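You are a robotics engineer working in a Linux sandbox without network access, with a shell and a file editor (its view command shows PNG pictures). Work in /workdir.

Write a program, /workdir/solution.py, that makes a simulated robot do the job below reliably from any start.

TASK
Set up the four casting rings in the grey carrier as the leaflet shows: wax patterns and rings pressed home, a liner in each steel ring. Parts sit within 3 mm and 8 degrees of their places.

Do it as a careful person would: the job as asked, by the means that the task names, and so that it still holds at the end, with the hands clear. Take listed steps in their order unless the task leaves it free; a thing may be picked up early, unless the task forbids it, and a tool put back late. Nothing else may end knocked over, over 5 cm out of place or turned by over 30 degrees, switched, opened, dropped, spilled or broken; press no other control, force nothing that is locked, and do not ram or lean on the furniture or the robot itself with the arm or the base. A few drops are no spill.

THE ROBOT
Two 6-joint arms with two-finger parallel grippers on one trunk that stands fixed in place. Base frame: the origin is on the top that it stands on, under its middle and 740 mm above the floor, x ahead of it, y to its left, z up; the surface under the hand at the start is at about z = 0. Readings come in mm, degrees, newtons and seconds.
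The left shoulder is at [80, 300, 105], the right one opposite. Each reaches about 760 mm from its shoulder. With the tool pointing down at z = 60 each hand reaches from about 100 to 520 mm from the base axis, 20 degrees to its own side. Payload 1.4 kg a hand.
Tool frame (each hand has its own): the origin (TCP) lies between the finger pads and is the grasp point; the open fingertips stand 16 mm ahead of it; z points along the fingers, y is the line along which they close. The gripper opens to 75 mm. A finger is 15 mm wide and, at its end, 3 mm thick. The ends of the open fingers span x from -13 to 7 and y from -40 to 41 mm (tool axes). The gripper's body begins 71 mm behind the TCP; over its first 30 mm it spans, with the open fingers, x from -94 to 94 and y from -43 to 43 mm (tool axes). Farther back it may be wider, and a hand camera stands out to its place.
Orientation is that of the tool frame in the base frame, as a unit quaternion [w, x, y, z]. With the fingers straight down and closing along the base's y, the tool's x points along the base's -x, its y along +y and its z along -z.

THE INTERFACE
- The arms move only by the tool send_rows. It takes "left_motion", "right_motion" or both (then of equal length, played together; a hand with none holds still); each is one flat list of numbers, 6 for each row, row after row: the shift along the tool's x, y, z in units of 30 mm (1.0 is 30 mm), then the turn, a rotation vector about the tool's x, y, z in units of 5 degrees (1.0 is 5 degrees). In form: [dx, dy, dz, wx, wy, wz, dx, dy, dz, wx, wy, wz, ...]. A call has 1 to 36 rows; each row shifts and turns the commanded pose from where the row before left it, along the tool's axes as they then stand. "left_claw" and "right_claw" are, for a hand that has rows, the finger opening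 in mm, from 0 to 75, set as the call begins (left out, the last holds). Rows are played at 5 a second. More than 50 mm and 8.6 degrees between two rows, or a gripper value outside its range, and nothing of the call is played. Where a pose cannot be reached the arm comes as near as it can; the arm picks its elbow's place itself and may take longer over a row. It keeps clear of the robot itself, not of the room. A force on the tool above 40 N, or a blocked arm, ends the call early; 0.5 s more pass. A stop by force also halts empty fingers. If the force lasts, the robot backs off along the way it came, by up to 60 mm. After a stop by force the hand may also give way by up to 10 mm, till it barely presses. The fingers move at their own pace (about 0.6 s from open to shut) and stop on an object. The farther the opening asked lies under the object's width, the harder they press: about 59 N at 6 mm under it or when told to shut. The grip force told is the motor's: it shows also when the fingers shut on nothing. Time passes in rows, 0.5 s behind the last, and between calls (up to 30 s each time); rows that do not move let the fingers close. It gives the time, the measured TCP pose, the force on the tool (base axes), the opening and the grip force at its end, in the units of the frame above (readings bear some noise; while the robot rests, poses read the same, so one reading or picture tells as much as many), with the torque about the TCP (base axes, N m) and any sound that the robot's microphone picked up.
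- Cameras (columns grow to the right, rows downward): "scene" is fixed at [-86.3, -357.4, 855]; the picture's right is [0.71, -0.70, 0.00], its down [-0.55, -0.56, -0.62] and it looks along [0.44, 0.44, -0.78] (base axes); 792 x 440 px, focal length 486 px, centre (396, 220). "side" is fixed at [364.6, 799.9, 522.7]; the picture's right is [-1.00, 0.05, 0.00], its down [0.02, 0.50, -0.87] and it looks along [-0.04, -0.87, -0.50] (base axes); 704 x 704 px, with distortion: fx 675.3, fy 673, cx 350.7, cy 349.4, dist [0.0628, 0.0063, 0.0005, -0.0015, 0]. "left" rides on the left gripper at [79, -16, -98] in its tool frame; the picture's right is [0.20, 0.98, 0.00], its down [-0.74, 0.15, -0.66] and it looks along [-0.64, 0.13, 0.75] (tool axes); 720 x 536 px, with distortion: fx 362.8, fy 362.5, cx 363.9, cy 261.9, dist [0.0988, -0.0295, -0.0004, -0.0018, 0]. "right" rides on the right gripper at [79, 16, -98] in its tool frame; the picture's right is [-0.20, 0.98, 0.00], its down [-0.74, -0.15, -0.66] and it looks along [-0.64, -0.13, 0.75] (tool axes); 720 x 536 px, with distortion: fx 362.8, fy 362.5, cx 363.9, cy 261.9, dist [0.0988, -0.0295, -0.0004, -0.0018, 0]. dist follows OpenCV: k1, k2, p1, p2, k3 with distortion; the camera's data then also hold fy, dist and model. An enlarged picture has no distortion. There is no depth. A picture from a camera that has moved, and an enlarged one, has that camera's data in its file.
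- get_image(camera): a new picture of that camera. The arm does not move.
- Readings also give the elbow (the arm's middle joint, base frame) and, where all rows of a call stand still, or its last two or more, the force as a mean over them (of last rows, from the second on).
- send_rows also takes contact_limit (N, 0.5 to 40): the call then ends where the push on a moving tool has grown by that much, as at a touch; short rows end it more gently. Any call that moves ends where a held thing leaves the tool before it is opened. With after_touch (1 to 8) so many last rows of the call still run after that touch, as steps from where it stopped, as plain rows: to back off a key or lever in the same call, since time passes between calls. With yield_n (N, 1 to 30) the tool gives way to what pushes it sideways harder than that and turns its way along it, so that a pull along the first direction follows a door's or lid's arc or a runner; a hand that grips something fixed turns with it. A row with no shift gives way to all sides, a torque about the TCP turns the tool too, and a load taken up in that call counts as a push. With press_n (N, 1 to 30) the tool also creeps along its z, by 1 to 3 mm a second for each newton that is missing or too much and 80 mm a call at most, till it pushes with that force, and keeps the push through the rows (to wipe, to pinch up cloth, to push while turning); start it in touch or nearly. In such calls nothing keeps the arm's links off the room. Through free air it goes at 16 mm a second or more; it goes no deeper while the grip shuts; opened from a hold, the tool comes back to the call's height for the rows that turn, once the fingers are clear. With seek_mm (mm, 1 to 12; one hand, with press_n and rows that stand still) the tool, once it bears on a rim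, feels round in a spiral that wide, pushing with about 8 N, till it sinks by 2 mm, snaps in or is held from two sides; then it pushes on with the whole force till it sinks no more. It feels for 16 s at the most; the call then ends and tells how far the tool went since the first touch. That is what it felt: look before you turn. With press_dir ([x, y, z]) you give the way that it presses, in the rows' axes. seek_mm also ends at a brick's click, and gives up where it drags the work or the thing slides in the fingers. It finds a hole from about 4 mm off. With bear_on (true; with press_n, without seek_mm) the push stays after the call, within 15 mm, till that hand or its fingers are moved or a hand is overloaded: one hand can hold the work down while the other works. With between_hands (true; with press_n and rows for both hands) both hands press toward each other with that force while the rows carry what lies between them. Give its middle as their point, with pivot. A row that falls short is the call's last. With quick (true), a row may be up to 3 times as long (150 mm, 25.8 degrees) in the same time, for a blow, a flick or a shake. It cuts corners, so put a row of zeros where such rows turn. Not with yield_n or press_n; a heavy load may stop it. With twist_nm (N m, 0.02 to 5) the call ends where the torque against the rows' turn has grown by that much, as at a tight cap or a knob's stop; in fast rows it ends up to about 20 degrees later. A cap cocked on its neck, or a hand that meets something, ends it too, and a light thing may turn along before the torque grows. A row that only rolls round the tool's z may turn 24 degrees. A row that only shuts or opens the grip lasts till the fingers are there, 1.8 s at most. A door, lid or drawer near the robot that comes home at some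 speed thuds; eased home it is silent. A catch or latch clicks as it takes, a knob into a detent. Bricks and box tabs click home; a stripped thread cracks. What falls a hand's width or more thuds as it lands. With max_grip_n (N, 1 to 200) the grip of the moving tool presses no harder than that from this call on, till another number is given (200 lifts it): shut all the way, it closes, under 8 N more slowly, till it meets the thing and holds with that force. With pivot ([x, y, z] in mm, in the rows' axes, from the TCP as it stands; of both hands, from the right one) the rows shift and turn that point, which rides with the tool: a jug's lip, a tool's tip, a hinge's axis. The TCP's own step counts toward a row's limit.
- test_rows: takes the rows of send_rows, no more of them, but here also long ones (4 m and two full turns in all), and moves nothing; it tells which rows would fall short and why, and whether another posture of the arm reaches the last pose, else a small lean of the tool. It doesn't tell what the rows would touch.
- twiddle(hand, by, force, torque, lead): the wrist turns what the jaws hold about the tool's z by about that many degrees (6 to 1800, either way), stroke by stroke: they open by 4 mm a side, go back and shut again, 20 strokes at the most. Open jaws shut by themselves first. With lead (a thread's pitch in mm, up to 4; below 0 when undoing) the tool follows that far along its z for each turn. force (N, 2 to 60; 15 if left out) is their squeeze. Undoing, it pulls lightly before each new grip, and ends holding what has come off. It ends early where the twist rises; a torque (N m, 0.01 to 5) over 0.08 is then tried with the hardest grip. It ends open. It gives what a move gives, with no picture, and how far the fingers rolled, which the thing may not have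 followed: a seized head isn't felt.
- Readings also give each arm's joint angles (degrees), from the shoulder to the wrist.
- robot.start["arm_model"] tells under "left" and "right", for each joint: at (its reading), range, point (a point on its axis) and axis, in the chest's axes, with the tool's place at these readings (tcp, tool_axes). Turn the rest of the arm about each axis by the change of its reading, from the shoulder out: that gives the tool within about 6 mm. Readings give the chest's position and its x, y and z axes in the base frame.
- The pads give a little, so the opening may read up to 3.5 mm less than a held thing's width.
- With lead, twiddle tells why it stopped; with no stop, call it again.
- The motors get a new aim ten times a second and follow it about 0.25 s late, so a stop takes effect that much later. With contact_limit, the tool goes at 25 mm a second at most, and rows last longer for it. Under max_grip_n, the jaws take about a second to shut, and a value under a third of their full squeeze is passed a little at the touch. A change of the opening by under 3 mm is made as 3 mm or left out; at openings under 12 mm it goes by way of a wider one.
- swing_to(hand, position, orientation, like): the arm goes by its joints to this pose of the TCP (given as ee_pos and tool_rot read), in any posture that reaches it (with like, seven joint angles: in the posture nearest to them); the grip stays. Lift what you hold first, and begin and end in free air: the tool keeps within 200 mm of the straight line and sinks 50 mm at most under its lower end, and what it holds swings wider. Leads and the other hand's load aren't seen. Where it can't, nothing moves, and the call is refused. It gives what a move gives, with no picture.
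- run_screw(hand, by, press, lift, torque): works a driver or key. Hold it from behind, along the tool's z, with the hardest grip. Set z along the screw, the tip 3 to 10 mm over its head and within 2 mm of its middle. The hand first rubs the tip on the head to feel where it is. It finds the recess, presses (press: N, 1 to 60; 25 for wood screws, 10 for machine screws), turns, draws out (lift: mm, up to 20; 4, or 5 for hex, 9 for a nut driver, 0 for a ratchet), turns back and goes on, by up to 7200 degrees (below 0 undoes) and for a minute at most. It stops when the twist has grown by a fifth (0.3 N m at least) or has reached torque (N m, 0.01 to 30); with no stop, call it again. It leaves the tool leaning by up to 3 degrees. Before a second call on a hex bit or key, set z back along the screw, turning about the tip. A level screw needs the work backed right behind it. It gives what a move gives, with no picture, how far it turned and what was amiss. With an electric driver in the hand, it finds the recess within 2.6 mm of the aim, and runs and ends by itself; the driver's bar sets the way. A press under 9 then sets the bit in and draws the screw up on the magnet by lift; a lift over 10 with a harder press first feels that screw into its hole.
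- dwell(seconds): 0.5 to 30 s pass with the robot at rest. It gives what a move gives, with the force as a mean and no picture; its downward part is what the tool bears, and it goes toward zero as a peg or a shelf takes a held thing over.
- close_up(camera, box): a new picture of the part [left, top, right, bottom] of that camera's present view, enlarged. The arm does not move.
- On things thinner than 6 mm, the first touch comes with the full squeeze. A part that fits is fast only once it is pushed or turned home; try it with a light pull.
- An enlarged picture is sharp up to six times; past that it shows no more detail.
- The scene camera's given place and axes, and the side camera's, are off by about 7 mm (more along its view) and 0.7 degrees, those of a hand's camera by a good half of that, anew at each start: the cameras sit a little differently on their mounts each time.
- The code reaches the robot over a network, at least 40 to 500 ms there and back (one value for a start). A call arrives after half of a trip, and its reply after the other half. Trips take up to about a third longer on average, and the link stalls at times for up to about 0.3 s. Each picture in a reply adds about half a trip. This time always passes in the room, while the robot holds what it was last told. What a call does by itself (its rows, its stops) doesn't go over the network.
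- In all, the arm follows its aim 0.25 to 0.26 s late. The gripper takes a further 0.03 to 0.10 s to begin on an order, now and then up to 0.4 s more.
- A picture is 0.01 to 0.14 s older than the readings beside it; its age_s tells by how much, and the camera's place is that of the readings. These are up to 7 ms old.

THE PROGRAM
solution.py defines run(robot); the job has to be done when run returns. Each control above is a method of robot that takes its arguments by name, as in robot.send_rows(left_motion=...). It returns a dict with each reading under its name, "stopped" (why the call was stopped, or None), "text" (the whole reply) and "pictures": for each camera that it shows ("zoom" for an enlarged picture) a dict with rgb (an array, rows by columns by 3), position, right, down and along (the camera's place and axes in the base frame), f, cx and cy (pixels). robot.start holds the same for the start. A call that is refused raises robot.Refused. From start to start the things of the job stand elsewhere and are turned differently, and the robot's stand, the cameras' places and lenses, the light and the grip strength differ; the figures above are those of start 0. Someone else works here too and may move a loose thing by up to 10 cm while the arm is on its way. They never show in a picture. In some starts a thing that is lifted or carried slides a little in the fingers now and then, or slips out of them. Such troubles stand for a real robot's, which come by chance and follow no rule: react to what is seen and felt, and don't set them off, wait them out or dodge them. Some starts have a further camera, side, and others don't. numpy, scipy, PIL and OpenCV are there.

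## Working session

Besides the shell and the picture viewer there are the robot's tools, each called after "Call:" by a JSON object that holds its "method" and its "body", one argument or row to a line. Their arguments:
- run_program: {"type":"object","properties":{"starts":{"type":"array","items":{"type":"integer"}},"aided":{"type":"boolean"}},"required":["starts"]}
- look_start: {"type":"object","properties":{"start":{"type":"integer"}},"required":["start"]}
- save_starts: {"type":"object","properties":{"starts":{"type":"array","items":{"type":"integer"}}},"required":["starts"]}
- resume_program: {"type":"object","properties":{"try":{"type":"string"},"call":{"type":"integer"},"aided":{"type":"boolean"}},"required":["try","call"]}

Start 0 reads:
clock: 0.0
left_ee_pos: [400.6, 291.4, 116.7]
left_tool_rot: [0.004, -0.003, 1.0, -0.011]
left_ft_force: [0.0, 0.1, -0.5]
left_torque: [-0.02, 0.0, 0.02]
left_width: 75.0
left_grip_force: 0.0
left_joint angles: [0.7, 24.8, 0.0, 76.1, 78.7, 88.7, 1.0]
left_elbow: [190.8, 298.1, 345.1]
right_ee_pos: [398.9, -292.2, 122.8]
right_tool_rot: [-0.003, 0.006, 1.0, 0.011]
right_ft_force: [0.0, -0.3, 0.1]
right_torque: [0.04, -0.05, -0.01]
right_width: 75.0
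right_grip_force: 0.0
right_joint angles: [0.5, 25.2, 0.0, 74.2, 80.9, 88.8, 1.2]
right_elbow: [193.0, -298.9, 344.2]
chest position: [0.0, -0.0, 105.1]
chest axes: [[1.0, 0.0, 0.0], [0.0, 1.0, 0.0], [0.0, 0.0, 1.0]]
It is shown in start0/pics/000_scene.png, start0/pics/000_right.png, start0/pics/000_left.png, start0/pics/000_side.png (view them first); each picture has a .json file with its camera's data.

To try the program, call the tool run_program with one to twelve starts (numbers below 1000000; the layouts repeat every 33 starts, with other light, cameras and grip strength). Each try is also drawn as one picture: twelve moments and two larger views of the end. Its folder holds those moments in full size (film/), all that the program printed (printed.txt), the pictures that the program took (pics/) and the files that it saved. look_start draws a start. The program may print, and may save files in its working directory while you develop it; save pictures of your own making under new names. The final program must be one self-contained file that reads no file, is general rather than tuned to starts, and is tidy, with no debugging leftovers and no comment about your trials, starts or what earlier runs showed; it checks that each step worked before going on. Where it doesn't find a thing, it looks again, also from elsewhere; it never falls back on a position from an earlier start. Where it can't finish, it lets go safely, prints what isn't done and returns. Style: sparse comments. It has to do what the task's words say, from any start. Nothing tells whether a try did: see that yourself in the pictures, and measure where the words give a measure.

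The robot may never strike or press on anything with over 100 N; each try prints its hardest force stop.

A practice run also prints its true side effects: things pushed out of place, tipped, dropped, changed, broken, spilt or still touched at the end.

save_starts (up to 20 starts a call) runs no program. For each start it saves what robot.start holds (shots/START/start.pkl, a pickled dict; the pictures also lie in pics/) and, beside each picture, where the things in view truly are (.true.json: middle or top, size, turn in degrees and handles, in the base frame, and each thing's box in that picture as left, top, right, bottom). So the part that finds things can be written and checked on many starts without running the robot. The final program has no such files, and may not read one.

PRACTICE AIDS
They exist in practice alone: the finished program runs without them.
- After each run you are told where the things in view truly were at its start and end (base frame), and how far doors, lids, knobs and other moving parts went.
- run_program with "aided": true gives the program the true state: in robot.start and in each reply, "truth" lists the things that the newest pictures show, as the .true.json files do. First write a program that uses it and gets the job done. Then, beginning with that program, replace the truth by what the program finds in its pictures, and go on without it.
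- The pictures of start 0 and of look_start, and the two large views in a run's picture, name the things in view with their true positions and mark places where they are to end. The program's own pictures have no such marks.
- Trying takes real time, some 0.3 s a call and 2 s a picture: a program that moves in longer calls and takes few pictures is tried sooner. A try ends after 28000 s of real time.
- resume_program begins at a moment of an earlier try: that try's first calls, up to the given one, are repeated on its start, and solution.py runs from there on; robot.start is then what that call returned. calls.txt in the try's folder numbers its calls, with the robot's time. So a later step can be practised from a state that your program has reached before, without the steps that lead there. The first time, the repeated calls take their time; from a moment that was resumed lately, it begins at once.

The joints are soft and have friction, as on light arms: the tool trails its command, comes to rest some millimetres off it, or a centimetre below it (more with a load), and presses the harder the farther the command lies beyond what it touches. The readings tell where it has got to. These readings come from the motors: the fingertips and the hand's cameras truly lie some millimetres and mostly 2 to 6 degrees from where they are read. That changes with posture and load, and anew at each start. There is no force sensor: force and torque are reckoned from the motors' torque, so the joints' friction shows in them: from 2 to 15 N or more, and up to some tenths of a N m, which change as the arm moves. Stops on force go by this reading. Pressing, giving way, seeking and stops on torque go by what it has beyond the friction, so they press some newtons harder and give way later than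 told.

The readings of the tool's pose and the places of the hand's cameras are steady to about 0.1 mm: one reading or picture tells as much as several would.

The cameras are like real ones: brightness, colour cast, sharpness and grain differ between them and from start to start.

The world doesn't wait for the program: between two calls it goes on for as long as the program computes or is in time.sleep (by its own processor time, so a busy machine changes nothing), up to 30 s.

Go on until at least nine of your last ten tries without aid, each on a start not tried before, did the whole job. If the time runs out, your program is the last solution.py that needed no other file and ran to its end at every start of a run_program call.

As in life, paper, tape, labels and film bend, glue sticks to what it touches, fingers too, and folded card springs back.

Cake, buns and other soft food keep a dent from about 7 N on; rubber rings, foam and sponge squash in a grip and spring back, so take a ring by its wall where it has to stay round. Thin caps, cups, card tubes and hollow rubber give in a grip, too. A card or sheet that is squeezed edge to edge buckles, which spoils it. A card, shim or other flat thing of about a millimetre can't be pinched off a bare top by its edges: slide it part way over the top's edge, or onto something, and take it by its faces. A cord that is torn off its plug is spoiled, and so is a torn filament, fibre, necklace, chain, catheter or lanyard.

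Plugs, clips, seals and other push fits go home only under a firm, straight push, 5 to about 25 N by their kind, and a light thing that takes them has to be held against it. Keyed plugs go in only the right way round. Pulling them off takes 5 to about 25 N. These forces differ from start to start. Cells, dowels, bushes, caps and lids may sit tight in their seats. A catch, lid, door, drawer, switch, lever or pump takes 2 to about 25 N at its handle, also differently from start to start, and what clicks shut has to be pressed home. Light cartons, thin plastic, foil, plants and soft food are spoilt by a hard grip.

```bash
cd /workdir; ls -laR . | head -60; cat start0/pics/*.json | head -150; nproc; free -g; python3 -V
```

```text
.:
total 16
drwxr-xr-x  4 agent agent 4096 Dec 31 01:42 .
drwxr-xr-x 22 root  root  4096 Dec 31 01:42 ..
drwxr-xr-x  2 agent agent 4096 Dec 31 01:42 pics
drwxr-xr-x  3 agent agent 4096 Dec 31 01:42 start0

./pics:
total 8
drwxr-xr-x 2 agent agent 4096 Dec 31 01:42 .
drwxr-xr-x 4 agent agent 4096 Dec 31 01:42 ..

./start0:
total 12
drwxr-xr-x 3 agent agent 4096 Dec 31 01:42 .
drwxr-xr-x 4 agent agent 4096 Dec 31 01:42 ..
drwxr-xr-x 2 agent agent 4096 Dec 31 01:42 pics

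./start0/pics:
total 2340
drwxr-xr-x 2 agent agent   4096 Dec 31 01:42 .
drwxr-xr-x 3 agent agent   4096 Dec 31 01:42 ..
-rw-r--r-- 1 agent agent    275 Jan  1  1970 000_left.json
-rw-r--r-- 1 agent agent 514149 Jan  1  1970 000_left.png
-rw-r--r-- 1 agent agent    273 Jan  1  1970 000_right.json
-rw-r--r-- 1 agent agent 564495 Jan  1  1970 000_right.png
-rw-r--r-- 1 agent agent    196 Jan  1  1970 000_scene.json
-rw-r--r-- 1 agent agent 609462 Jan  1  1970 000_scene.png
-rw-r--r-- 1 agent agent    272 Jan  1  1970 000_side.json
-rw-r--r-- 1 agent agent 678263 Jan  1  1970 000_side.png
{"position": [322.0, 277.7, 213.9], "right": [-0.2075, 0.978, -0.0239], "down": [0.7318, 0.1714, 0.6596], "along": [0.6491, 0.1193, -0.7512], "f": 362.8, "cx": 363.9, "cy": 261.9, "fy": 362.5, "dist": [0.0988, -0.0295, -0.0004, -0.0018, 0], "model": "radial", "age_s": 0.021}{"position": [321.9, -277.6, 221.9], "right": [0.2143, 0.9765, 0.0206], "down": [0.7394, -0.176, 0.65], "along": [0.6384, -0.124, -0.7597], "f": 362.8, "cx": 363.9, "cy": 261.9, "fy": 362.5, "dist": [0.0988, -0.0295, -0.0004, -0.0018, 0], "model": "radial", "age_s": 0.043}{"position": [-86.3, -357.4, 855.0], "right": [0.7116, -0.7026, 0.0], "down": [-0.5508, -0.5579, -0.6208], "along": [0.4362, 0.4418, -0.7839], "f": 486.2, "cx": 396.0, "cy": 220.0, "age_s": 0.036}{"position": [364.6, 799.9, 522.7], "right": [-0.9989, 0.0473, 0.0], "down": [0.0236, 0.4987, -0.8665], "along": [-0.041, -0.8655, -0.4992], "f": 675.3, "cx": 350.7, "cy": 349.4, "fy": 673.0, "dist": [0.0628, 0.0063, 0.0005, -0.0015, 0], "model": "radial", "age_s": 0.069}2
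               total        used        free      shared  buff/cache   available
Mem:               3           0           3           0           0           3
Swap:              0           0           0
Python 3.13.15
```

View /workdir/start0/pics/000_scene.png

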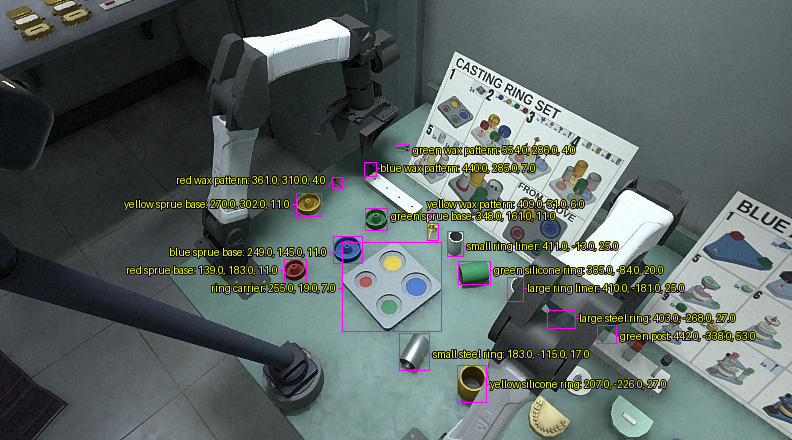

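View /workdir/start0/pics/000_right.png

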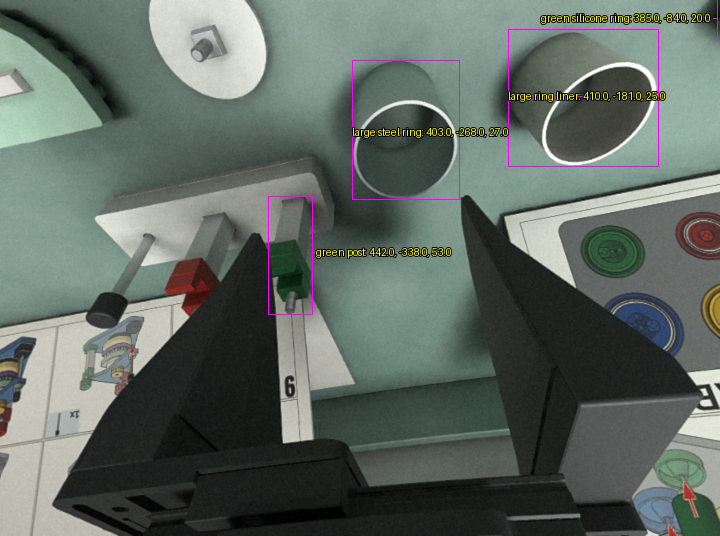

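View /workdir/start0/pics/000_left.png

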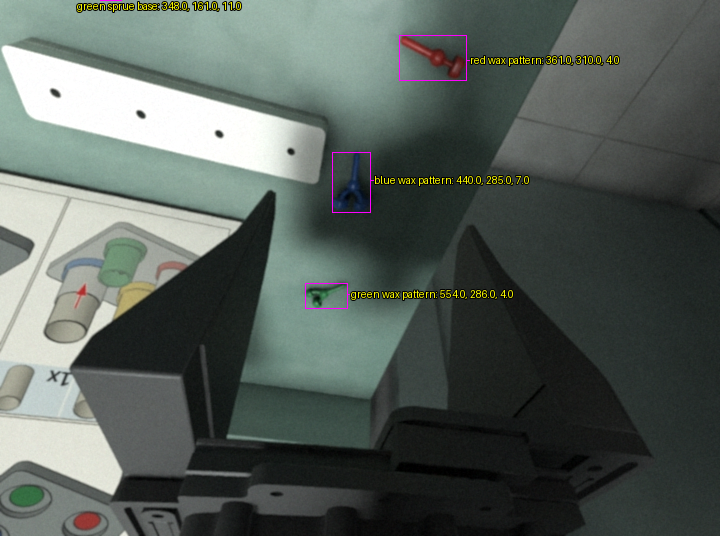

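View /workdir/start0/pics/000_side.png

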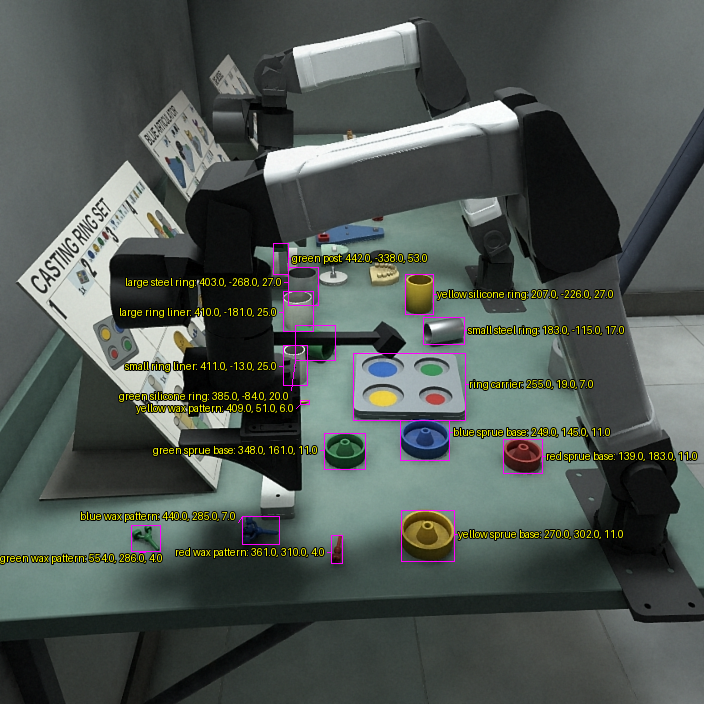

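Call:
{"method": "save_starts", "body": {
  "starts": [0,1,2,3,4,5,6,7,8,9,10,11,12,13,14,15,16,17,18,19]
}}

```text
shots/0: start.pkl, pics/000_scene.true.json, pics/000_right.true.json, pics/000_left.true.json, pics/000_side.true.json
shots/1: start.pkl, pics/000_scene.true.json, pics/000_right.true.json, pics/000_left.true.json, pics/000_side.true.json
shots/2: start.pkl, pics/000_scene.true.json, pics/000_right.true.json, pics/000_left.true.json, pics/000_side.true.json
shots/3: start.pkl, pics/000_scene.true.json, pics/000_right.true.json, pics/000_left.true.json, pics/000_side.true.json
shots/4: start.pkl, pics/000_scene.true.json, pics/000_right.true.json, pics/000_left.true.json, pics/000_side.true.json
shots/5: start.pkl, pics/000_scene.true.json, pics/000_right.true.json, pics/000_left.true.json, pics/000_side.true.json
shots/6: start.pkl, pics/000_scene.true.json, pics/000_right.true.json, pics/000_left.true.json, pics/000_side.true.json
shots/7: start.pkl, pics/000_scene.true.json, pics/000_right.true.json, pics/000_left.true.json, pics/000_side.true.json
shots/8: start.pkl, pics/000_scene.true.json, pics/000_right.true.json, pics/000_left.true.json, pics/000_side.true.json
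shots/9: start.pkl, pics/000_scene.true.json, pics/000_right.true.json, pics/000_left.true.json, pics/000_side.true.json
shots/10: start.pkl, pics/000_scene.true.json, pics/000_right.true.json, pics/000_left.true.json, pics/000_side.true.json
shots/11: start.pkl, pics/000_scene.true.json, pics/000_right.true.json, pics/000_left.true.json, pics/000_side.true.json
shots/12: start.pkl, pics/000_scene.true.json, pics/000_right.true.json, pics/000_left.true.json, pics/000_side.true.json
shots/13: start.pkl, pics/000_scene.true.json, pics/000_right.true.json, pics/000_left.true.json, pics/000_side.true.json
shots/14: start.pkl, pics/000_scene.true.json, pics/000_right.true.json, pics/000_left.true.json, pics/000_side.true.json
shots/15: start.pkl, pics/000_scene.true.json, pics/000_right.true.json, pics/000_left.true.json, pics/000_side.true.json
shots/16: start.pkl, pics/000_scene.true.json, pics/000_right.true.json, pics/000_left.true.json, pics/000_side.true.json
shots/17: start.pkl, pics/000_scene.true.json, pics/000_right.true.json, pics/000_left.true.json, pics/000_side.true.json
shots/18: start.pkl, pics/000_scene.true.json, pics/000_right.true.json, pics/000_left.true.json, pics/000_side.true.json
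shots/19: start.pkl, pics/000_scene.true.json, pics/000_right.true.json, pics/000_left.true.json, pics/000_side.true.json
```

```bash
cd /workdir; ls -R shots | head -40; pip list 2>/dev/null | head -60; which gcc g++ cc clang
```

```text
shots:
0
1
10
11
12
13
14
15
16
17
18
19
2
3
4
5
6
7
8
9

shots/0:
pics
start.pkl

shots/0/pics:
000_left.json
000_left.png
000_left.true.json
000_right.json
000_right.png
000_right.true.json
000_scene.json
000_scene.png
000_scene.true.json
000_side.json
000_side.png
000_side.true.json
which: no gcc in (/usr/local/sbin:/usr/local/bin:/usr/sbin:/usr/bin:/sbin:/bin)
which: no g++ in (/usr/local/sbin:/usr/local/bin:/usr/sbin:/usr/bin:/sbin:/bin)
which: no cc in (/usr/local/sbin:/usr/local/bin:/usr/sbin:/usr/bin:/sbin:/bin)
which: no clang in (/usr/local/sbin:/usr/local/bin:/usr/sbin:/usr/bin:/sbin:/bin)
```

Call:
{"method": "save_starts", "body": {
  "starts": [20,21,22,23,24,25,26,27,28,29,30,31,32]
}}

```text
shots/20: start.pkl, pics/000_scene.true.json, pics/000_right.true.json, pics/000_left.true.json, pics/000_side.true.json
shots/21: start.pkl, pics/000_scene.true.json, pics/000_right.true.json, pics/000_left.true.json, pics/000_side.true.json
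shots/22: start.pkl, pics/000_scene.true.json, pics/000_right.true.json, pics/000_left.true.json, pics/000_side.true.json
shots/23: start.pkl, pics/000_scene.true.json, pics/000_right.true.json, pics/000_left.true.json, pics/000_side.true.json
shots/24: start.pkl, pics/000_scene.true.json, pics/000_right.true.json, pics/000_left.true.json, pics/000_side.true.json
shots/25: start.pkl, pics/000_scene.true.json, pics/000_right.true.json, pics/000_left.true.json, pics/000_side.true.json
shots/26: start.pkl, pics/000_scene.true.json, pics/000_right.true.json, pics/000_left.true.json, pics/000_side.true.json
shots/27: start.pkl, pics/000_scene.true.json, pics/000_right.true.json, pics/000_left.true.json, pics/000_side.true.json
shots/28: start.pkl, pics/000_scene.true.json, pics/000_right.true.json, pics/000_left.true.json, pics/000_side.true.json
shots/29: start.pkl, pics/000_scene.true.json, pics/000_right.true.json, pics/000_left.true.json, pics/000_side.true.json
shots/30: start.pkl, pics/000_scene.true.json, pics/000_right.true.json, pics/000_left.true.json, pics/000_side.true.json
shots/31: start.pkl, pics/000_scene.true.json, pics/000_right.true.json, pics/000_left.true.json, pics/000_side.true.json
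shots/32: start.pkl, pics/000_scene.true.json, pics/000_right.true.json, pics/000_left.true.json, pics/000_side.true.json
```

```bash
cd /workdir; cat shots/0/pics/000_scene.true.json; echo; python3 -c "
import pickle,numpy,scipy,cv2,PIL
print(numpy.__version__,scipy.__version__,cv2.__version__,PIL.__version__)
d=pickle.load(open('shots/0/start.pkl','rb'))
for k,v in d.items():
    if k=='pictures':
        for c,p in v.items(): print(c,{a:(b if a!='rgb' else b.shape) for a,b in p.items()})
    else: print(k,':',v)
"; python3 -c "
import pkgutil
print([m.name for m in pkgutil.iter_modules() if 'site-packages' in str(m.module_finder)])"
```

```text
{"time_s": 0.0, "things": [{"name": "ring carrier", "centre": [255.0, 19.0, 7.0], "size": [150.0, 146.0, 14.0], "yaw": -95.0, "tilt": 0, "foot_top_z": [0.0, 14.0], "box": [342, 242, 441, 331]}, {"name": "red sprue base", "centre": [139.0, 183.0, 11.0], "size": [43.0, 43.0, 22.0], "yaw": 15.0, "tilt": 0, "foot_top_z": [0.0, 22.0], "box": [284, 259, 306, 281]}, {"name": "small ring liner", "centre": [411.0, -13.0, 25.0], "size": [29.0, 29.0, 50.0], "yaw": -34.0, "tilt": 0, "foot_top_z": [0.0, 50.0], "box": [447, 231, 463, 256]}, {"name": "green sprue base", "centre": [348.0, 161.0, 11.0], "size": [49.0, 49.0, 22.0], "yaw": -32.0, "tilt": 0, "foot_top_z": [0.0, 22.0], "box": [365, 208, 387, 230]}, {"name": "yellow sprue base", "centre": [270.0, 302.0, 11.0], "size": [54.0, 54.0, 22.0], "yaw": 79.0, "tilt": 0, "foot_top_z": [0.0, 22.0], "box": [296, 193, 321, 216]}, {"name": "blue sprue base", "centre": [249.0, 145.0, 11.0], "size": [59.0, 59.0, 22.0], "yaw": -90.0, "tilt": 0, "foot_top_z": [0.0, 22.0], "box": [333, 236, 362, 263]}, {"name": "large ring liner", "centre": [410.0, -181.0, 25.0], "size": [45.0, 45.0, 50.0], "yaw": -113.0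, "tilt": 0, "foot_top_z": [0.0, 50.0], "box": [507, 277, 523, 301]}, {"name": "red wax pattern", "centre": [361.0, 310.0, 4.0], "size": [9.0, 10.0, 36.0], "yaw": -158.0, "tilt": 87, "foot_top_z": [-2.0, 10.0], "box": [332, 177, 342, 188]}, {"name": "small steel ring", "centre": [183.0, -115.0, 17.0], "size": [34.0, 34.0, 54.0], "yaw": -75.0, "tilt": 90, "foot_top_z": [0.0, 34.0], "box": [399, 333, 429, 370]}, {"name": "green wax pattern", "centre": [554.0, 286.0, 4.0], "size": [20.0, 10.0, 36.0], "yaw": 41.0, "tilt": 87, "foot_top_z": [-3.0, 11.0], "box": [395, 144, 409, 151]}, {"name": "green silicone ring", "centre": [385.0, -84.0, 20.0], "size": [40.0, 40.0, 54.0], "yaw": 52.0, "tilt": 90, "foot_top_z": [0.0, 40.0], "box": [458, 261, 490, 284]}, {"name": "yellow wax pattern", "centre": [409.0, 51.0, 6.0], "size": [21.0, 22.0, 36.0], "yaw": -55.0, "tilt": 77, "foot_top_z": [-12.0, 24.0], "box": [427, 223, 438, 240]}, {"name": "yellow silicone ring", "centre": [207.0, -226.0, 27.0], "size": [45.0, 45.0, 54.0], "yaw": -127.0, "tilt": 0, "foot_top_z": [0.0, 54.0], "box": [457, 365, 486, 402]}, {"name": "blue wax pattern", "centre": [440.0, 285.0, 7.0], "size": [28.0, 26.0, 36.0], "yaw": 82.0, "tilt": 72, "foot_top_z": [-16.0, 30.0], "box": [364, 162, 376, 176]}, {"name": "large steel ring", "centre": [403.0, -268.0, 27.0], "size": [50.0, 50.0, 54.0], "yaw": -160.0, "tilt": 0, "foot_top_z": [0.0, 54.0], "box": [547, 310, 575, 328]}, {"name": "green post", "centre": [442.0, -338.0, 53.0], "size": [14.0, 26.0, 94.0], "yaw": -90.0, "tilt": 0, "foot_top_z": [6.0, 100.0], "box": [597, 325, 616, 343]}]}
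2.3.5 1.16.1 4.12.0 12.3.0
stopped : None
text : clock: 0.0
left_ee_pos: [400.6, 291.4, 116.7]
left_tool_rot: [0.004, -0.003, 1.0, -0.011]
left_ft_force: [0.0, 0.1, -0.5]
left_torque: [-0.02, 0.0, 0.02]
left_width: 75.0
left_grip_force: 0.0
left_joint angles: [0.7, 24.8, 0.0, 76.1, 78.7, 88.7, 1.0]
left_elbow: [190.8, 298.1, 345.1]
right_ee_pos: [398.9, -292.2, 122.8]
right_tool_rot: [-0.003, 0.006, 1.0, 0.011]
right_ft_force: [0.0, -0.3, 0.1]
right_torque: [0.04, -0.05, -0.01]
right_width: 75.0
right_grip_force: 0.0
right_joint angles: [0.5, 25.2, 0.0, 74.2, 80.9, 88.8, 1.2]
right_elbow: [193.0, -298.9, 344.2]
chest position: [0.0, -0.0, 105.1]
chest axes: [[1.0, 0.0, 0.0], [0.0, 1.0, 0.0], [0.0, 0.0, 1.0]]
clock : 0.0
left_ee_pos : [400.6, 291.4, 116.7]
left_tool_rot : [0.004, -0.003, 1.0, -0.011]
left_ft_force : [0.0, 0.1, -0.5]
left_torque : [-0.02, 0.0, 0.02]
left_width : 75.0
left_grip_force : 0.0
left_joint angles : [0.7, 24.8, 0.0, 76.1, 78.7, 88.7, 1.0]
left_elbow : [190.8, 298.1, 345.1]
right_ee_pos : [398.9, -292.2, 122.8]
right_tool_rot : [-0.003, 0.006, 1.0, 0.011]
right_ft_force : [0.0, -0.3, 0.1]
right_torque : [0.04, -0.05, -0.01]
right_width : 75.0
right_grip_force : 0.0
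right_joint angles : [0.5, 25.2, 0.0, 74.2, 80.9, 88.8, 1.2]
right_elbow : [193.0, -298.9, 344.2]
chest position : [0.0, -0.0, 105.1]
chest axes : [[1.0, 0.0, 0.0], [0.0, 1.0, 0.0], [0.0, 0.0, 1.0]]
scene {'position': array([ -86.3, -357.4,  855. ]), 'right': array([ 0.7116, -0.7026,  0.    ]), 'down': array([-0.5508, -0.5579, -0.6208]), 'along': array([ 0.4362,  0.4418, -0.7839]), 'f': 486.2, 'cx': 396.0, 'cy': 220.0, 'age_s': 0.036, 'rgb': (440, 792, 3)}
right {'position': array([ 321.9, -277.6,  221.9]), 'right': array([0.2143, 0.9765, 0.0206]), 'down': array([ 0.7394, -0.176 ,  0.65  ]), 'along': array([ 0.6384, -0.124 , -0.7597]), 'f': 362.8, 'cx': 363.9, 'cy': 261.9, 'fy': 362.5, 'dist': array([ 0.0988, -0.0295, -0.0004, -0.0018,  0.    ]), 'model': 'radial', 'age_s': 0.043, 'rgb': (536, 720, 3)}
left {'position': array([322. , 277.7, 213.9]), 'right': array([-0.2075,  0.978 , -0.0239]), 'down': array([0.7318, 0.1714, 0.6596]), 'along': array([ 0.6491,  0.1193, -0.7512]), 'f': 362.8, 'cx': 363.9, 'cy': 261.9, 'fy': 362.5, 'dist': array([ 0.0988, -0.0295, -0.0004, -0.0018,  0.    ]), 'model': 'radial', 'age_s': 0.021, 'rgb': (536, 720, 3)}
side {'position': array([364.6, 799.9, 522.7]), 'right': array([-0.9989,  0.0473,  0.    ]), 'down': array([ 0.0236,  0.4987, -0.8665]), 'along': array([-0.041 , -0.8655, -0.4992]), 'f': 675.3, 'cx': 350.7, 'cy': 349.4, 'fy': 673.0, 'dist': array([ 0.0628,  0.0063,  0.0005, -0.0015,  0.    ]), 'model': 'radial', 'age_s': 0.069, 'rgb': (704, 704, 3)}
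arm_model : {'left': {'at': [0.68, 24.82, 0.0, 76.06, 78.66, 88.7, 0.96], 'range': [[-148.0, 173.0], [-88.0, 118.0], [0.0, 0.0], [2.0, 175.0], [-88.0, 88.0], [2.0, 178.0], [-118.0, 118.0]], 'point': [[60.0, 300.0, -40.9], [80.0, 299.7, 0.0], [80.0, 299.7, 0.0], [190.8, 298.4, 239.7], [442.7, 295.4, 252.3], [482.8, 295.0, 178.7], [443.6, 294.6, 143.1]], 'axis': [[0.0, 0.0, -1.0], [0.0119, 0.9999, 0.0], [0.0, 0.0, 0.0], [0.0119, 0.9999, 0.0], [0.0119, 0.9999, 0.0], [0.9999, -0.0119, 0.0082], [-0.0079, 0.0228, 0.9997]], 'slides': [False, False, False, False, False, False, False], 'tcp': [400.6, 291.4, 11.8], 'tool_axes': [[-1.0, -0.0048, -0.0078], [-0.0046, 0.9997, -0.0229], [0.0079, -0.0228, -0.9997]]}, 'right': {'at': [0.52, 25.25, 0.0, 74.15, 80.87, 88.76, 1.19], 'range': [[-148.0, 173.0], [-88.0, 118.0], [0.0, 0.0], [2.0, 175.0], [-88.0, 88.0], [2.0, 178.0], [-118.0, 118.0]], 'point': [[60.0, -300.0, -40.9], [80.0, -299.8, 0.0], [80.0, -299.8, 0.0], [192.6, -298.8, 238.8], [444.1, -296.5, 258.0], [483.2, -296.1, 183.8], [443.6, -295.7, 148.7]], 'axis': [[0.0, 0.0, 1.0], [-0.0092, 1.0, 0.0], [0.0, 0.0, 0.0], [-0.0092, 1.0, 0.0], [-0.0092, 1.0, 0.0], [-0.9999, -0.0092, 0.0047], [-0.0049, 0.0216, -0.9998]], 'slides': [False, False, False, False, False, False, False], 'tcp': [398.9, -292.4, 18.0], 'tool_axes': [[-0.9999, 0.0117, 0.0051], [0.0118, 0.9997, 0.0215], [-0.0049, 0.0216, -0.9998]]}}
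['OpenGL', 'PIL', 'absl', 'etils', 'fsspec', 'glfw', 'importlib_resources', 'mujoco', 'numpy', 'scipy', 'typing_extensions', 'zipp']
```

```bash
cd /workdir; cat > tr.py <<'E'
import json,glob,sys
def truth(s):
    T={}
    for f in glob.glob(f'shots/{s}/pics/*.true.json'):
        for t in json.load(open(f))['things']:
            T[t['name']]=t
    return T
if __name__=='__main__':
    for s in range(33):
        T=truth(s)
        print('---',s,len(T))
        if s<6:
          for n in sorted(T):
            t=T[n]; print('  ',n.ljust(24),t['centre'],t['size'],t['yaw'],t['tilt'],{k:v for k,v in t.items() if k not in('name','centre','size','yaw','tilt','box')})
E
python3 tr.py
```

```text
--- 0 16
   blue sprue base          [249.0, 145.0, 11.0] [59.0, 59.0, 22.0] -90.0 0 {'foot_top_z': [0.0, 22.0]}
   blue wax pattern         [440.0, 285.0, 7.0] [28.0, 26.0, 36.0] 82.0 72 {'foot_top_z': [-16.0, 30.0]}
   green post               [442.0, -338.0, 53.0] [14.0, 26.0, 94.0] -90.0 0 {'foot_top_z': [6.0, 100.0]}
   green silicone ring      [385.0, -84.0, 20.0] [40.0, 40.0, 54.0] 52.0 90 {'foot_top_z': [0.0, 40.0]}
   green sprue base         [348.0, 161.0, 11.0] [49.0, 49.0, 22.0] -32.0 0 {'foot_top_z': [0.0, 22.0]}
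   green wax pattern        [554.0, 286.0, 4.0] [20.0, 10.0, 36.0] 41.0 87 {'foot_top_z': [-3.0, 11.0]}
   large ring liner         [410.0, -181.0, 25.0] [45.0, 45.0, 50.0] -113.0 0 {'foot_top_z': [0.0, 50.0]}
   large steel ring         [403.0, -268.0, 27.0] [50.0, 50.0, 54.0] -160.0 0 {'foot_top_z': [0.0, 54.0]}
   red sprue base           [139.0, 183.0, 11.0] [43.0, 43.0, 22.0] 15.0 0 {'foot_top_z': [0.0, 22.0]}
   red wax pattern          [361.0, 310.0, 4.0] [9.0, 10.0, 36.0] -158.0 87 {'foot_top_z': [-2.0, 10.0]}
   ring carrier             [255.0, 19.0, 7.0] [150.0, 146.0, 14.0] -95.0 0 {'foot_top_z': [0.0, 14.0]}
   small ring liner         [411.0, -13.0, 25.0] [29.0, 29.0, 50.0] -34.0 0 {'foot_top_z': [0.0, 50.0]}
   small steel ring         [183.0, -115.0, 17.0] [34.0, 34.0, 54.0] -75.0 90 {'foot_top_z': [0.0, 34.0]}
   yellow silicone ring     [207.0, -226.0, 27.0] [45.0, 45.0, 54.0] -127.0 0 {'foot_top_z': [0.0, 54.0]}
   yellow sprue base        [270.0, 302.0, 11.0] [54.0, 54.0, 22.0] 79.0 0 {'foot_top_z': [0.0, 22.0]}
   yellow wax pattern       [409.0, 51.0, 6.0] [21.0, 22.0, 36.0] -55.0 77 {'foot_top_z': [-12.0, 24.0]}
--- 1 16
   blue sprue base          [132.0, 183.0, 11.0] [59.0, 59.0, 22.0] 3.0 0 {'foot_top_z': [0.0, 22.0]}
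   blue wax pattern         [246.0, 328.0, 7.0] [28.0, 26.0, 36.0] -42.0 72 {'foot_top_z': [-16.0, 30.0]}
   green post               [392.0, -338.0, 53.0] [14.0, 26.0, 94.0] -90.0 0 {'foot_top_z': [6.0, 100.0]}
   green silicone ring      [103.0, -150.0, 20.0] [40.0, 40.0, 54.0] -11.0 90 {'foot_top_z': [0.0, 40.0]}
   green sprue base         [499.0, 265.0, 11.0] [49.0, 49.0, 22.0] 171.0 0 {'foot_top_z': [0.0, 22.0]}
   green wax pattern        [361.0, -117.0, 4.0] [20.0, 10.0, 36.0] 98.0 87 {'foot_top_z': [-3.0, 11.0]}
   large ring liner         [372.0, -221.0, 25.0] [45.0, 45.0, 50.0] -33.0 0 {'foot_top_z': [0.0, 50.0]}
   large steel ring         [310.0, -135.0, 27.0] [50.0, 50.0, 54.0] 84.0 0 {'foot_top_z': [0.0, 54.0]}
   red sprue base           [268.0, 222.0, 11.0] [43.0, 43.0, 22.0] -97.0 0 {'foot_top_z': [0.0, 22.0]}
   red wax pattern          [311.0, 172.0, 4.0] [9.0, 10.0, 36.0] 35.0 87 {'foot_top_z': [-2.0, 10.0]}
   ring carrier             [207.0, 21.0, 7.0] [150.0, 146.0, 14.0] -85.0 0 {'foot_top_z': [0.0, 14.0]}
   small ring liner         [205.0, -193.0, 25.0] [29.0, 29.0, 50.0] -46.0 0 {'foot_top_z': [0.0, 50.0]}
   small steel ring         [285.0, -269.0, 17.0] [34.0, 34.0, 54.0] -116.0 90 {'foot_top_z': [0.0, 34.0]}
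   yellow silicone ring     [371.0, 50.0, 27.0] [45.0, 45.0, 54.0] -170.0 0 {'foot_top_z': [0.0, 54.0]}
   yellow sprue base        [362.0, 318.0, 11.0] [54.0, 54.0, 22.0] -110.0 0 {'foot_top_z': [0.0, 22.0]}
   yellow wax pattern       [215.0, 179.0, 6.0] [21.0, 22.0, 36.0] 71.0 77 {'foot_top_z': [-12.0, 24.0]}
--- 2 16
   articulator frame        [307.0, -275.0, 11.0] [122.0, 145.0, 21.0] -90.0 0 {'foot_top_z': [0.0, 21.0]}
   blue sprue base          [34.0, 498.0, 11.0] [59.0, 59.0, 22.0] 20.0 0 {'foot_top_z': [0.0, 22.0]}
   blue wax pattern         [321.0, 500.0, 7.0] [28.0, 26.0, 36.0] -54.0 72 {'foot_top_z': [-16.0, 30.0]}
   green silicone ring      [474.0, 205.0, 20.0] [40.0, 40.0, 54.0] -21.0 90 {'foot_top_z': [0.0, 40.0]}
   green sprue base         [362.0, 145.0, 11.0] [49.0, 49.0, 22.0] -135.0 0 {'foot_top_z': [0.0, 22.0]}
   green wax pattern        [185.0, 420.0, 4.0] [20.0, 10.0, 36.0] -71.0 87 {'foot_top_z': [-3.0, 11.0]}
   large ring liner         [444.0, 25.0, 25.0] [45.0, 45.0, 50.0] -19.0 0 {'foot_top_z': [0.0, 50.0]}
   large steel ring         [181.0, 124.0, 27.0] [50.0, 50.0, 54.0] 170.0 0 {'foot_top_z': [0.0, 54.0]}
   red sprue base           [335.0, 567.0, 11.0] [43.0, 43.0, 22.0] 34.0 0 {'foot_top_z': [0.0, 22.0]}
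   red wax pattern          [517.0, 526.0, 4.0] [9.0, 10.0, 36.0] -94.0 88 {'foot_top_z': [-2.0, 10.0]}
   ring carrier             [306.0, 318.0, 7.0] [150.0, 146.0, 14.0] -88.0 0 {'foot_top_z': [0.0, 14.0]}
   small ring liner         [449.0, 101.0, 25.0] [29.0, 29.0, 50.0] 119.0 0 {'foot_top_z': [0.0, 50.0]}
   small steel ring         [267.0, 115.0, 17.0] [34.0, 34.0, 54.0] -171.0 90 {'foot_top_z': [0.0, 34.0]}
   yellow silicone ring     [363.0, 39.0, 27.0] [45.0, 45.0, 54.0] -5.0 0 {'foot_top_z': [0.0, 54.0]}
   yellow sprue base        [133.0, 489.0, 11.0] [54.0, 54.0, 22.0] -138.0 0 {'foot_top_z': [0.0, 22.0]}
   yellow wax pattern       [344.0, 507.0, 6.0] [21.0, 22.0, 36.0] 148.0 77 {'foot_top_z': [-12.0, 24.0]}
--- 3 16
   blue sprue base          [434.0, 128.0, 11.0] [59.0, 59.0, 22.0] 58.0 0 {'foot_top_z': [0.0, 22.0]}
   blue wax pattern         [230.0, 366.0, 7.0] [28.0, 26.0, 36.0] 73.0 72 {'foot_top_z': [-16.0, 30.0]}
   green silicone ring      [125.0, -99.0, 20.0] [40.0, 40.0, 54.0] 111.0 90 {'foot_top_z': [0.0, 40.0]}
   green sprue base         [359.0, 228.0, 11.0] [49.0, 49.0, 22.0] 0.0 0 {'foot_top_z': [0.0, 22.0]}
   green wax pattern        [301.0, 262.0, 4.0] [20.0, 10.0, 36.0] -135.0 87 {'foot_top_z': [-3.0, 11.0]}
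   large ring liner         [205.0, -51.0, 25.0] [45.0, 45.0, 50.0] -101.0 0 {'foot_top_z': [0.0, 50.0]}
   large steel ring         [104.0, 74.0, 27.0] [50.0, 50.0, 54.0] 12.0 0 {'foot_top_z': [0.0, 54.0]}
   red post                 [442.0, -290.0, 53.0] [14.0, 26.0, 94.0] -90.0 0 {'foot_top_z': [6.0, 100.0]}
   red sprue base           [342.0, 422.0, 11.0] [43.0, 43.0, 22.0] -75.0 0 {'foot_top_z': [0.0, 22.0]}
   red wax pattern          [168.0, 131.0, 4.0] [9.0, 10.0, 36.0] 168.0 87 {'foot_top_z': [-2.0, 10.0]}
   ring carrier             [299.0, 110.0, 7.0] [150.0, 146.0, 14.0] -90.0 0 {'foot_top_z': [0.0, 14.0]}
   small ring liner         [193.0, -115.0, 25.0] [29.0, 29.0, 50.0] -145.0 0 {'foot_top_z': [0.0, 50.0]}
   small steel ring         [428.0, 32.0, 17.0] [34.0, 34.0, 54.0] 100.0 90 {'foot_top_z': [0.0, 34.0]}
   yellow silicone ring     [409.0, -151.0, 27.0] [45.0, 45.0, 54.0] 60.0 0 {'foot_top_z': [0.0, 54.0]}
   yellow sprue base        [178.0, 274.0, 11.0] [54.0, 54.0, 22.0] -32.0 0 {'foot_top_z': [0.0, 22.0]}
   yellow wax pattern       [260.0, -78.0, 6.0] [21.0, 22.0, 36.0] -130.0 77 {'foot_top_z': [-12.0, 24.0]}
--- 4 16
   blue sprue base          [258.0, 319.0, 11.0] [59.0, 59.0, 22.0] 85.0 0 {'foot_top_z': [0.0, 22.0]}
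   blue wax pattern         [344.0, 255.0, 7.0] [28.0, 26.0, 36.0] 152.0 72 {'foot_top_z': [-16.0, 30.0]}
   green silicone ring      [117.0, -117.0, 20.0] [40.0, 40.0, 54.0] -106.0 90 {'foot_top_z': [0.0, 40.0]}
   green sprue base         [355.0, 366.0, 11.0] [49.0, 49.0, 22.0] -59.0 0 {'foot_top_z': [0.0, 22.0]}
   green wax pattern        [416.0, 399.0, 4.0] [20.0, 10.0, 36.0] 98.0 87 {'foot_top_z': [-3.0, 11.0]}
   incisal pin              [439.0, -337.0, 49.0] [14.0, 14.0, 86.0] -90.0 2 {'foot_top_z': [6.0, 92.0]}
   large ring liner         [327.0, -59.0, 25.0] [45.0, 45.0, 50.0] -101.0 0 {'foot_top_z': [0.0, 50.0]}
   large steel ring         [332.0, -162.0, 27.0] [50.0, 50.0, 54.0] 134.0 0 {'foot_top_z': [0.0, 54.0]}
   red sprue base           [499.0, 412.0, 11.0] [43.0, 43.0, 22.0] -146.0 0 {'foot_top_z': [0.0, 22.0]}
   red wax pattern          [174.0, 372.0, 4.0] [9.0, 10.0, 36.0] 163.0 87 {'foot_top_z': [-2.0, 10.0]}
   ring carrier             [289.0, 123.0, 7.0] [150.0, 146.0, 14.0] 14.0 0 {'foot_top_z': [0.0, 14.0]}
   small ring liner         [148.0, 1.0, 25.0] [29.0, 29.0, 50.0] 90.0 0 {'foot_top_z': [0.0, 50.0]}
   small steel ring         [254.0, -87.0, 17.0] [34.0, 34.0, 54.0] -166.0 90 {'foot_top_z': [0.0, 34.0]}
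   yellow silicone ring     [250.0, -169.0, 27.0] [45.0, 45.0, 54.0] -15.0 0 {'foot_top_z': [0.0, 54.0]}
   yellow sprue base        [138.0, 202.0, 11.0] [54.0, 54.0, 22.0] -110.0 0 {'foot_top_z': [0.0, 22.0]}
   yellow wax pattern       [189.0, 271.0, 6.0] [21.0, 22.0, 36.0] -4.0 77 {'foot_top_z': [-12.0, 24.0]}
--- 5 16
   blue sprue base          [138.0, 28.0, 11.0] [59.0, 59.0, 22.0] -112.0 0 {'foot_top_z': [0.0, 22.0]}
   blue wax pattern         [485.0, 54.0, 7.0] [28.0, 26.0, 36.0] -103.0 72 {'foot_top_z': [-16.0, 30.0]}
   green post               [442.0, -338.0, 53.0] [14.0, 26.0, 94.0] -90.0 0 {'foot_top_z': [6.0, 100.0]}
   green silicone ring      [142.0, -216.0, 20.0] [40.0, 40.0, 54.0] 16.0 90 {'foot_top_z': [0.0, 40.0]}
   green sprue base         [146.0, 233.0, 11.0] [49.0, 49.0, 22.0] 78.0 0 {'foot_top_z': [0.0, 22.0]}
   green wax pattern        [353.0, 163.0, 4.0] [20.0, 10.0, 36.0] -157.0 87 {'foot_top_z': [-3.0, 11.0]}
   large ring liner         [432.0, -139.0, 25.0] [45.0, 45.0, 50.0] -165.0 0 {'foot_top_z': [0.0, 50.0]}
   large steel ring         [199.0, -130.0, 27.0] [50.0, 50.0, 54.0] -51.0 0 {'foot_top_z': [0.0, 54.0]}
   red sprue base           [379.0, 331.0, 11.0] [43.0, 43.0, 22.0] -153.0 0 {'foot_top_z': [0.0, 22.0]}
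   red wax pattern          [540.0, 325.0, 4.0] [9.0, 10.0, 36.0] 41.0 88 {'foot_top_z': [-2.0, 10.0]}
   ring carrier             [276.0, 19.0, 7.0] [150.0, 146.0, 14.0] -89.0 0 {'foot_top_z': [0.0, 14.0]}
   small ring liner         [422.0, -3.0, 25.0] [29.0, 29.0, 50.0] -76.0 0 {'foot_top_z': [0.0, 50.0]}
   small steel ring         [310.0, -115.0, 17.0] [34.0, 34.0, 54.0] 146.0 90 {'foot_top_z': [0.0, 34.0]}
   yellow silicone ring     [349.0, -225.0, 27.0] [45.0, 45.0, 54.0] -26.0 0 {'foot_top_z': [0.0, 54.0]}
   yellow sprue base        [273.0, 158.0, 11.0] [54.0, 54.0, 22.0] 23.0 0 {'foot_top_z': [0.0, 22.0]}
   yellow wax pattern       [343.0, 226.0, 6.0] [21.0, 22.0, 36.0] -120.0 77 {'foot_top_z': [-12.0, 24.0]}
--- 6 16
--- 7 16
--- 8 16
--- 9 16
--- 10 16
--- 11 16
--- 12 16
--- 13 16
--- 14 16
--- 15 16
--- 16 16
--- 17 16
--- 18 16
--- 19 16
--- 20 16
--- 21 16
--- 22 16
--- 23 16
--- 24 16
--- 25 16
--- 26 16
--- 27 16
--- 28 16
--- 29 16
--- 30 16
--- 31 16
--- 32 16
```

```bash
cd /workdir; python3 -c "
from PIL import Image
ims=[Image.open(f'shots/{s}/pics/000_scene.png') for s in range(1,7)]
W,H=ims[0].size
o=Image.new('RGB',(W*2,H*3))
for i,m in enumerate(ims): o.paste(m,((i%2)*W,(i//2)*H))
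o.save('m1.png')
"
```

```text
(no output)
```

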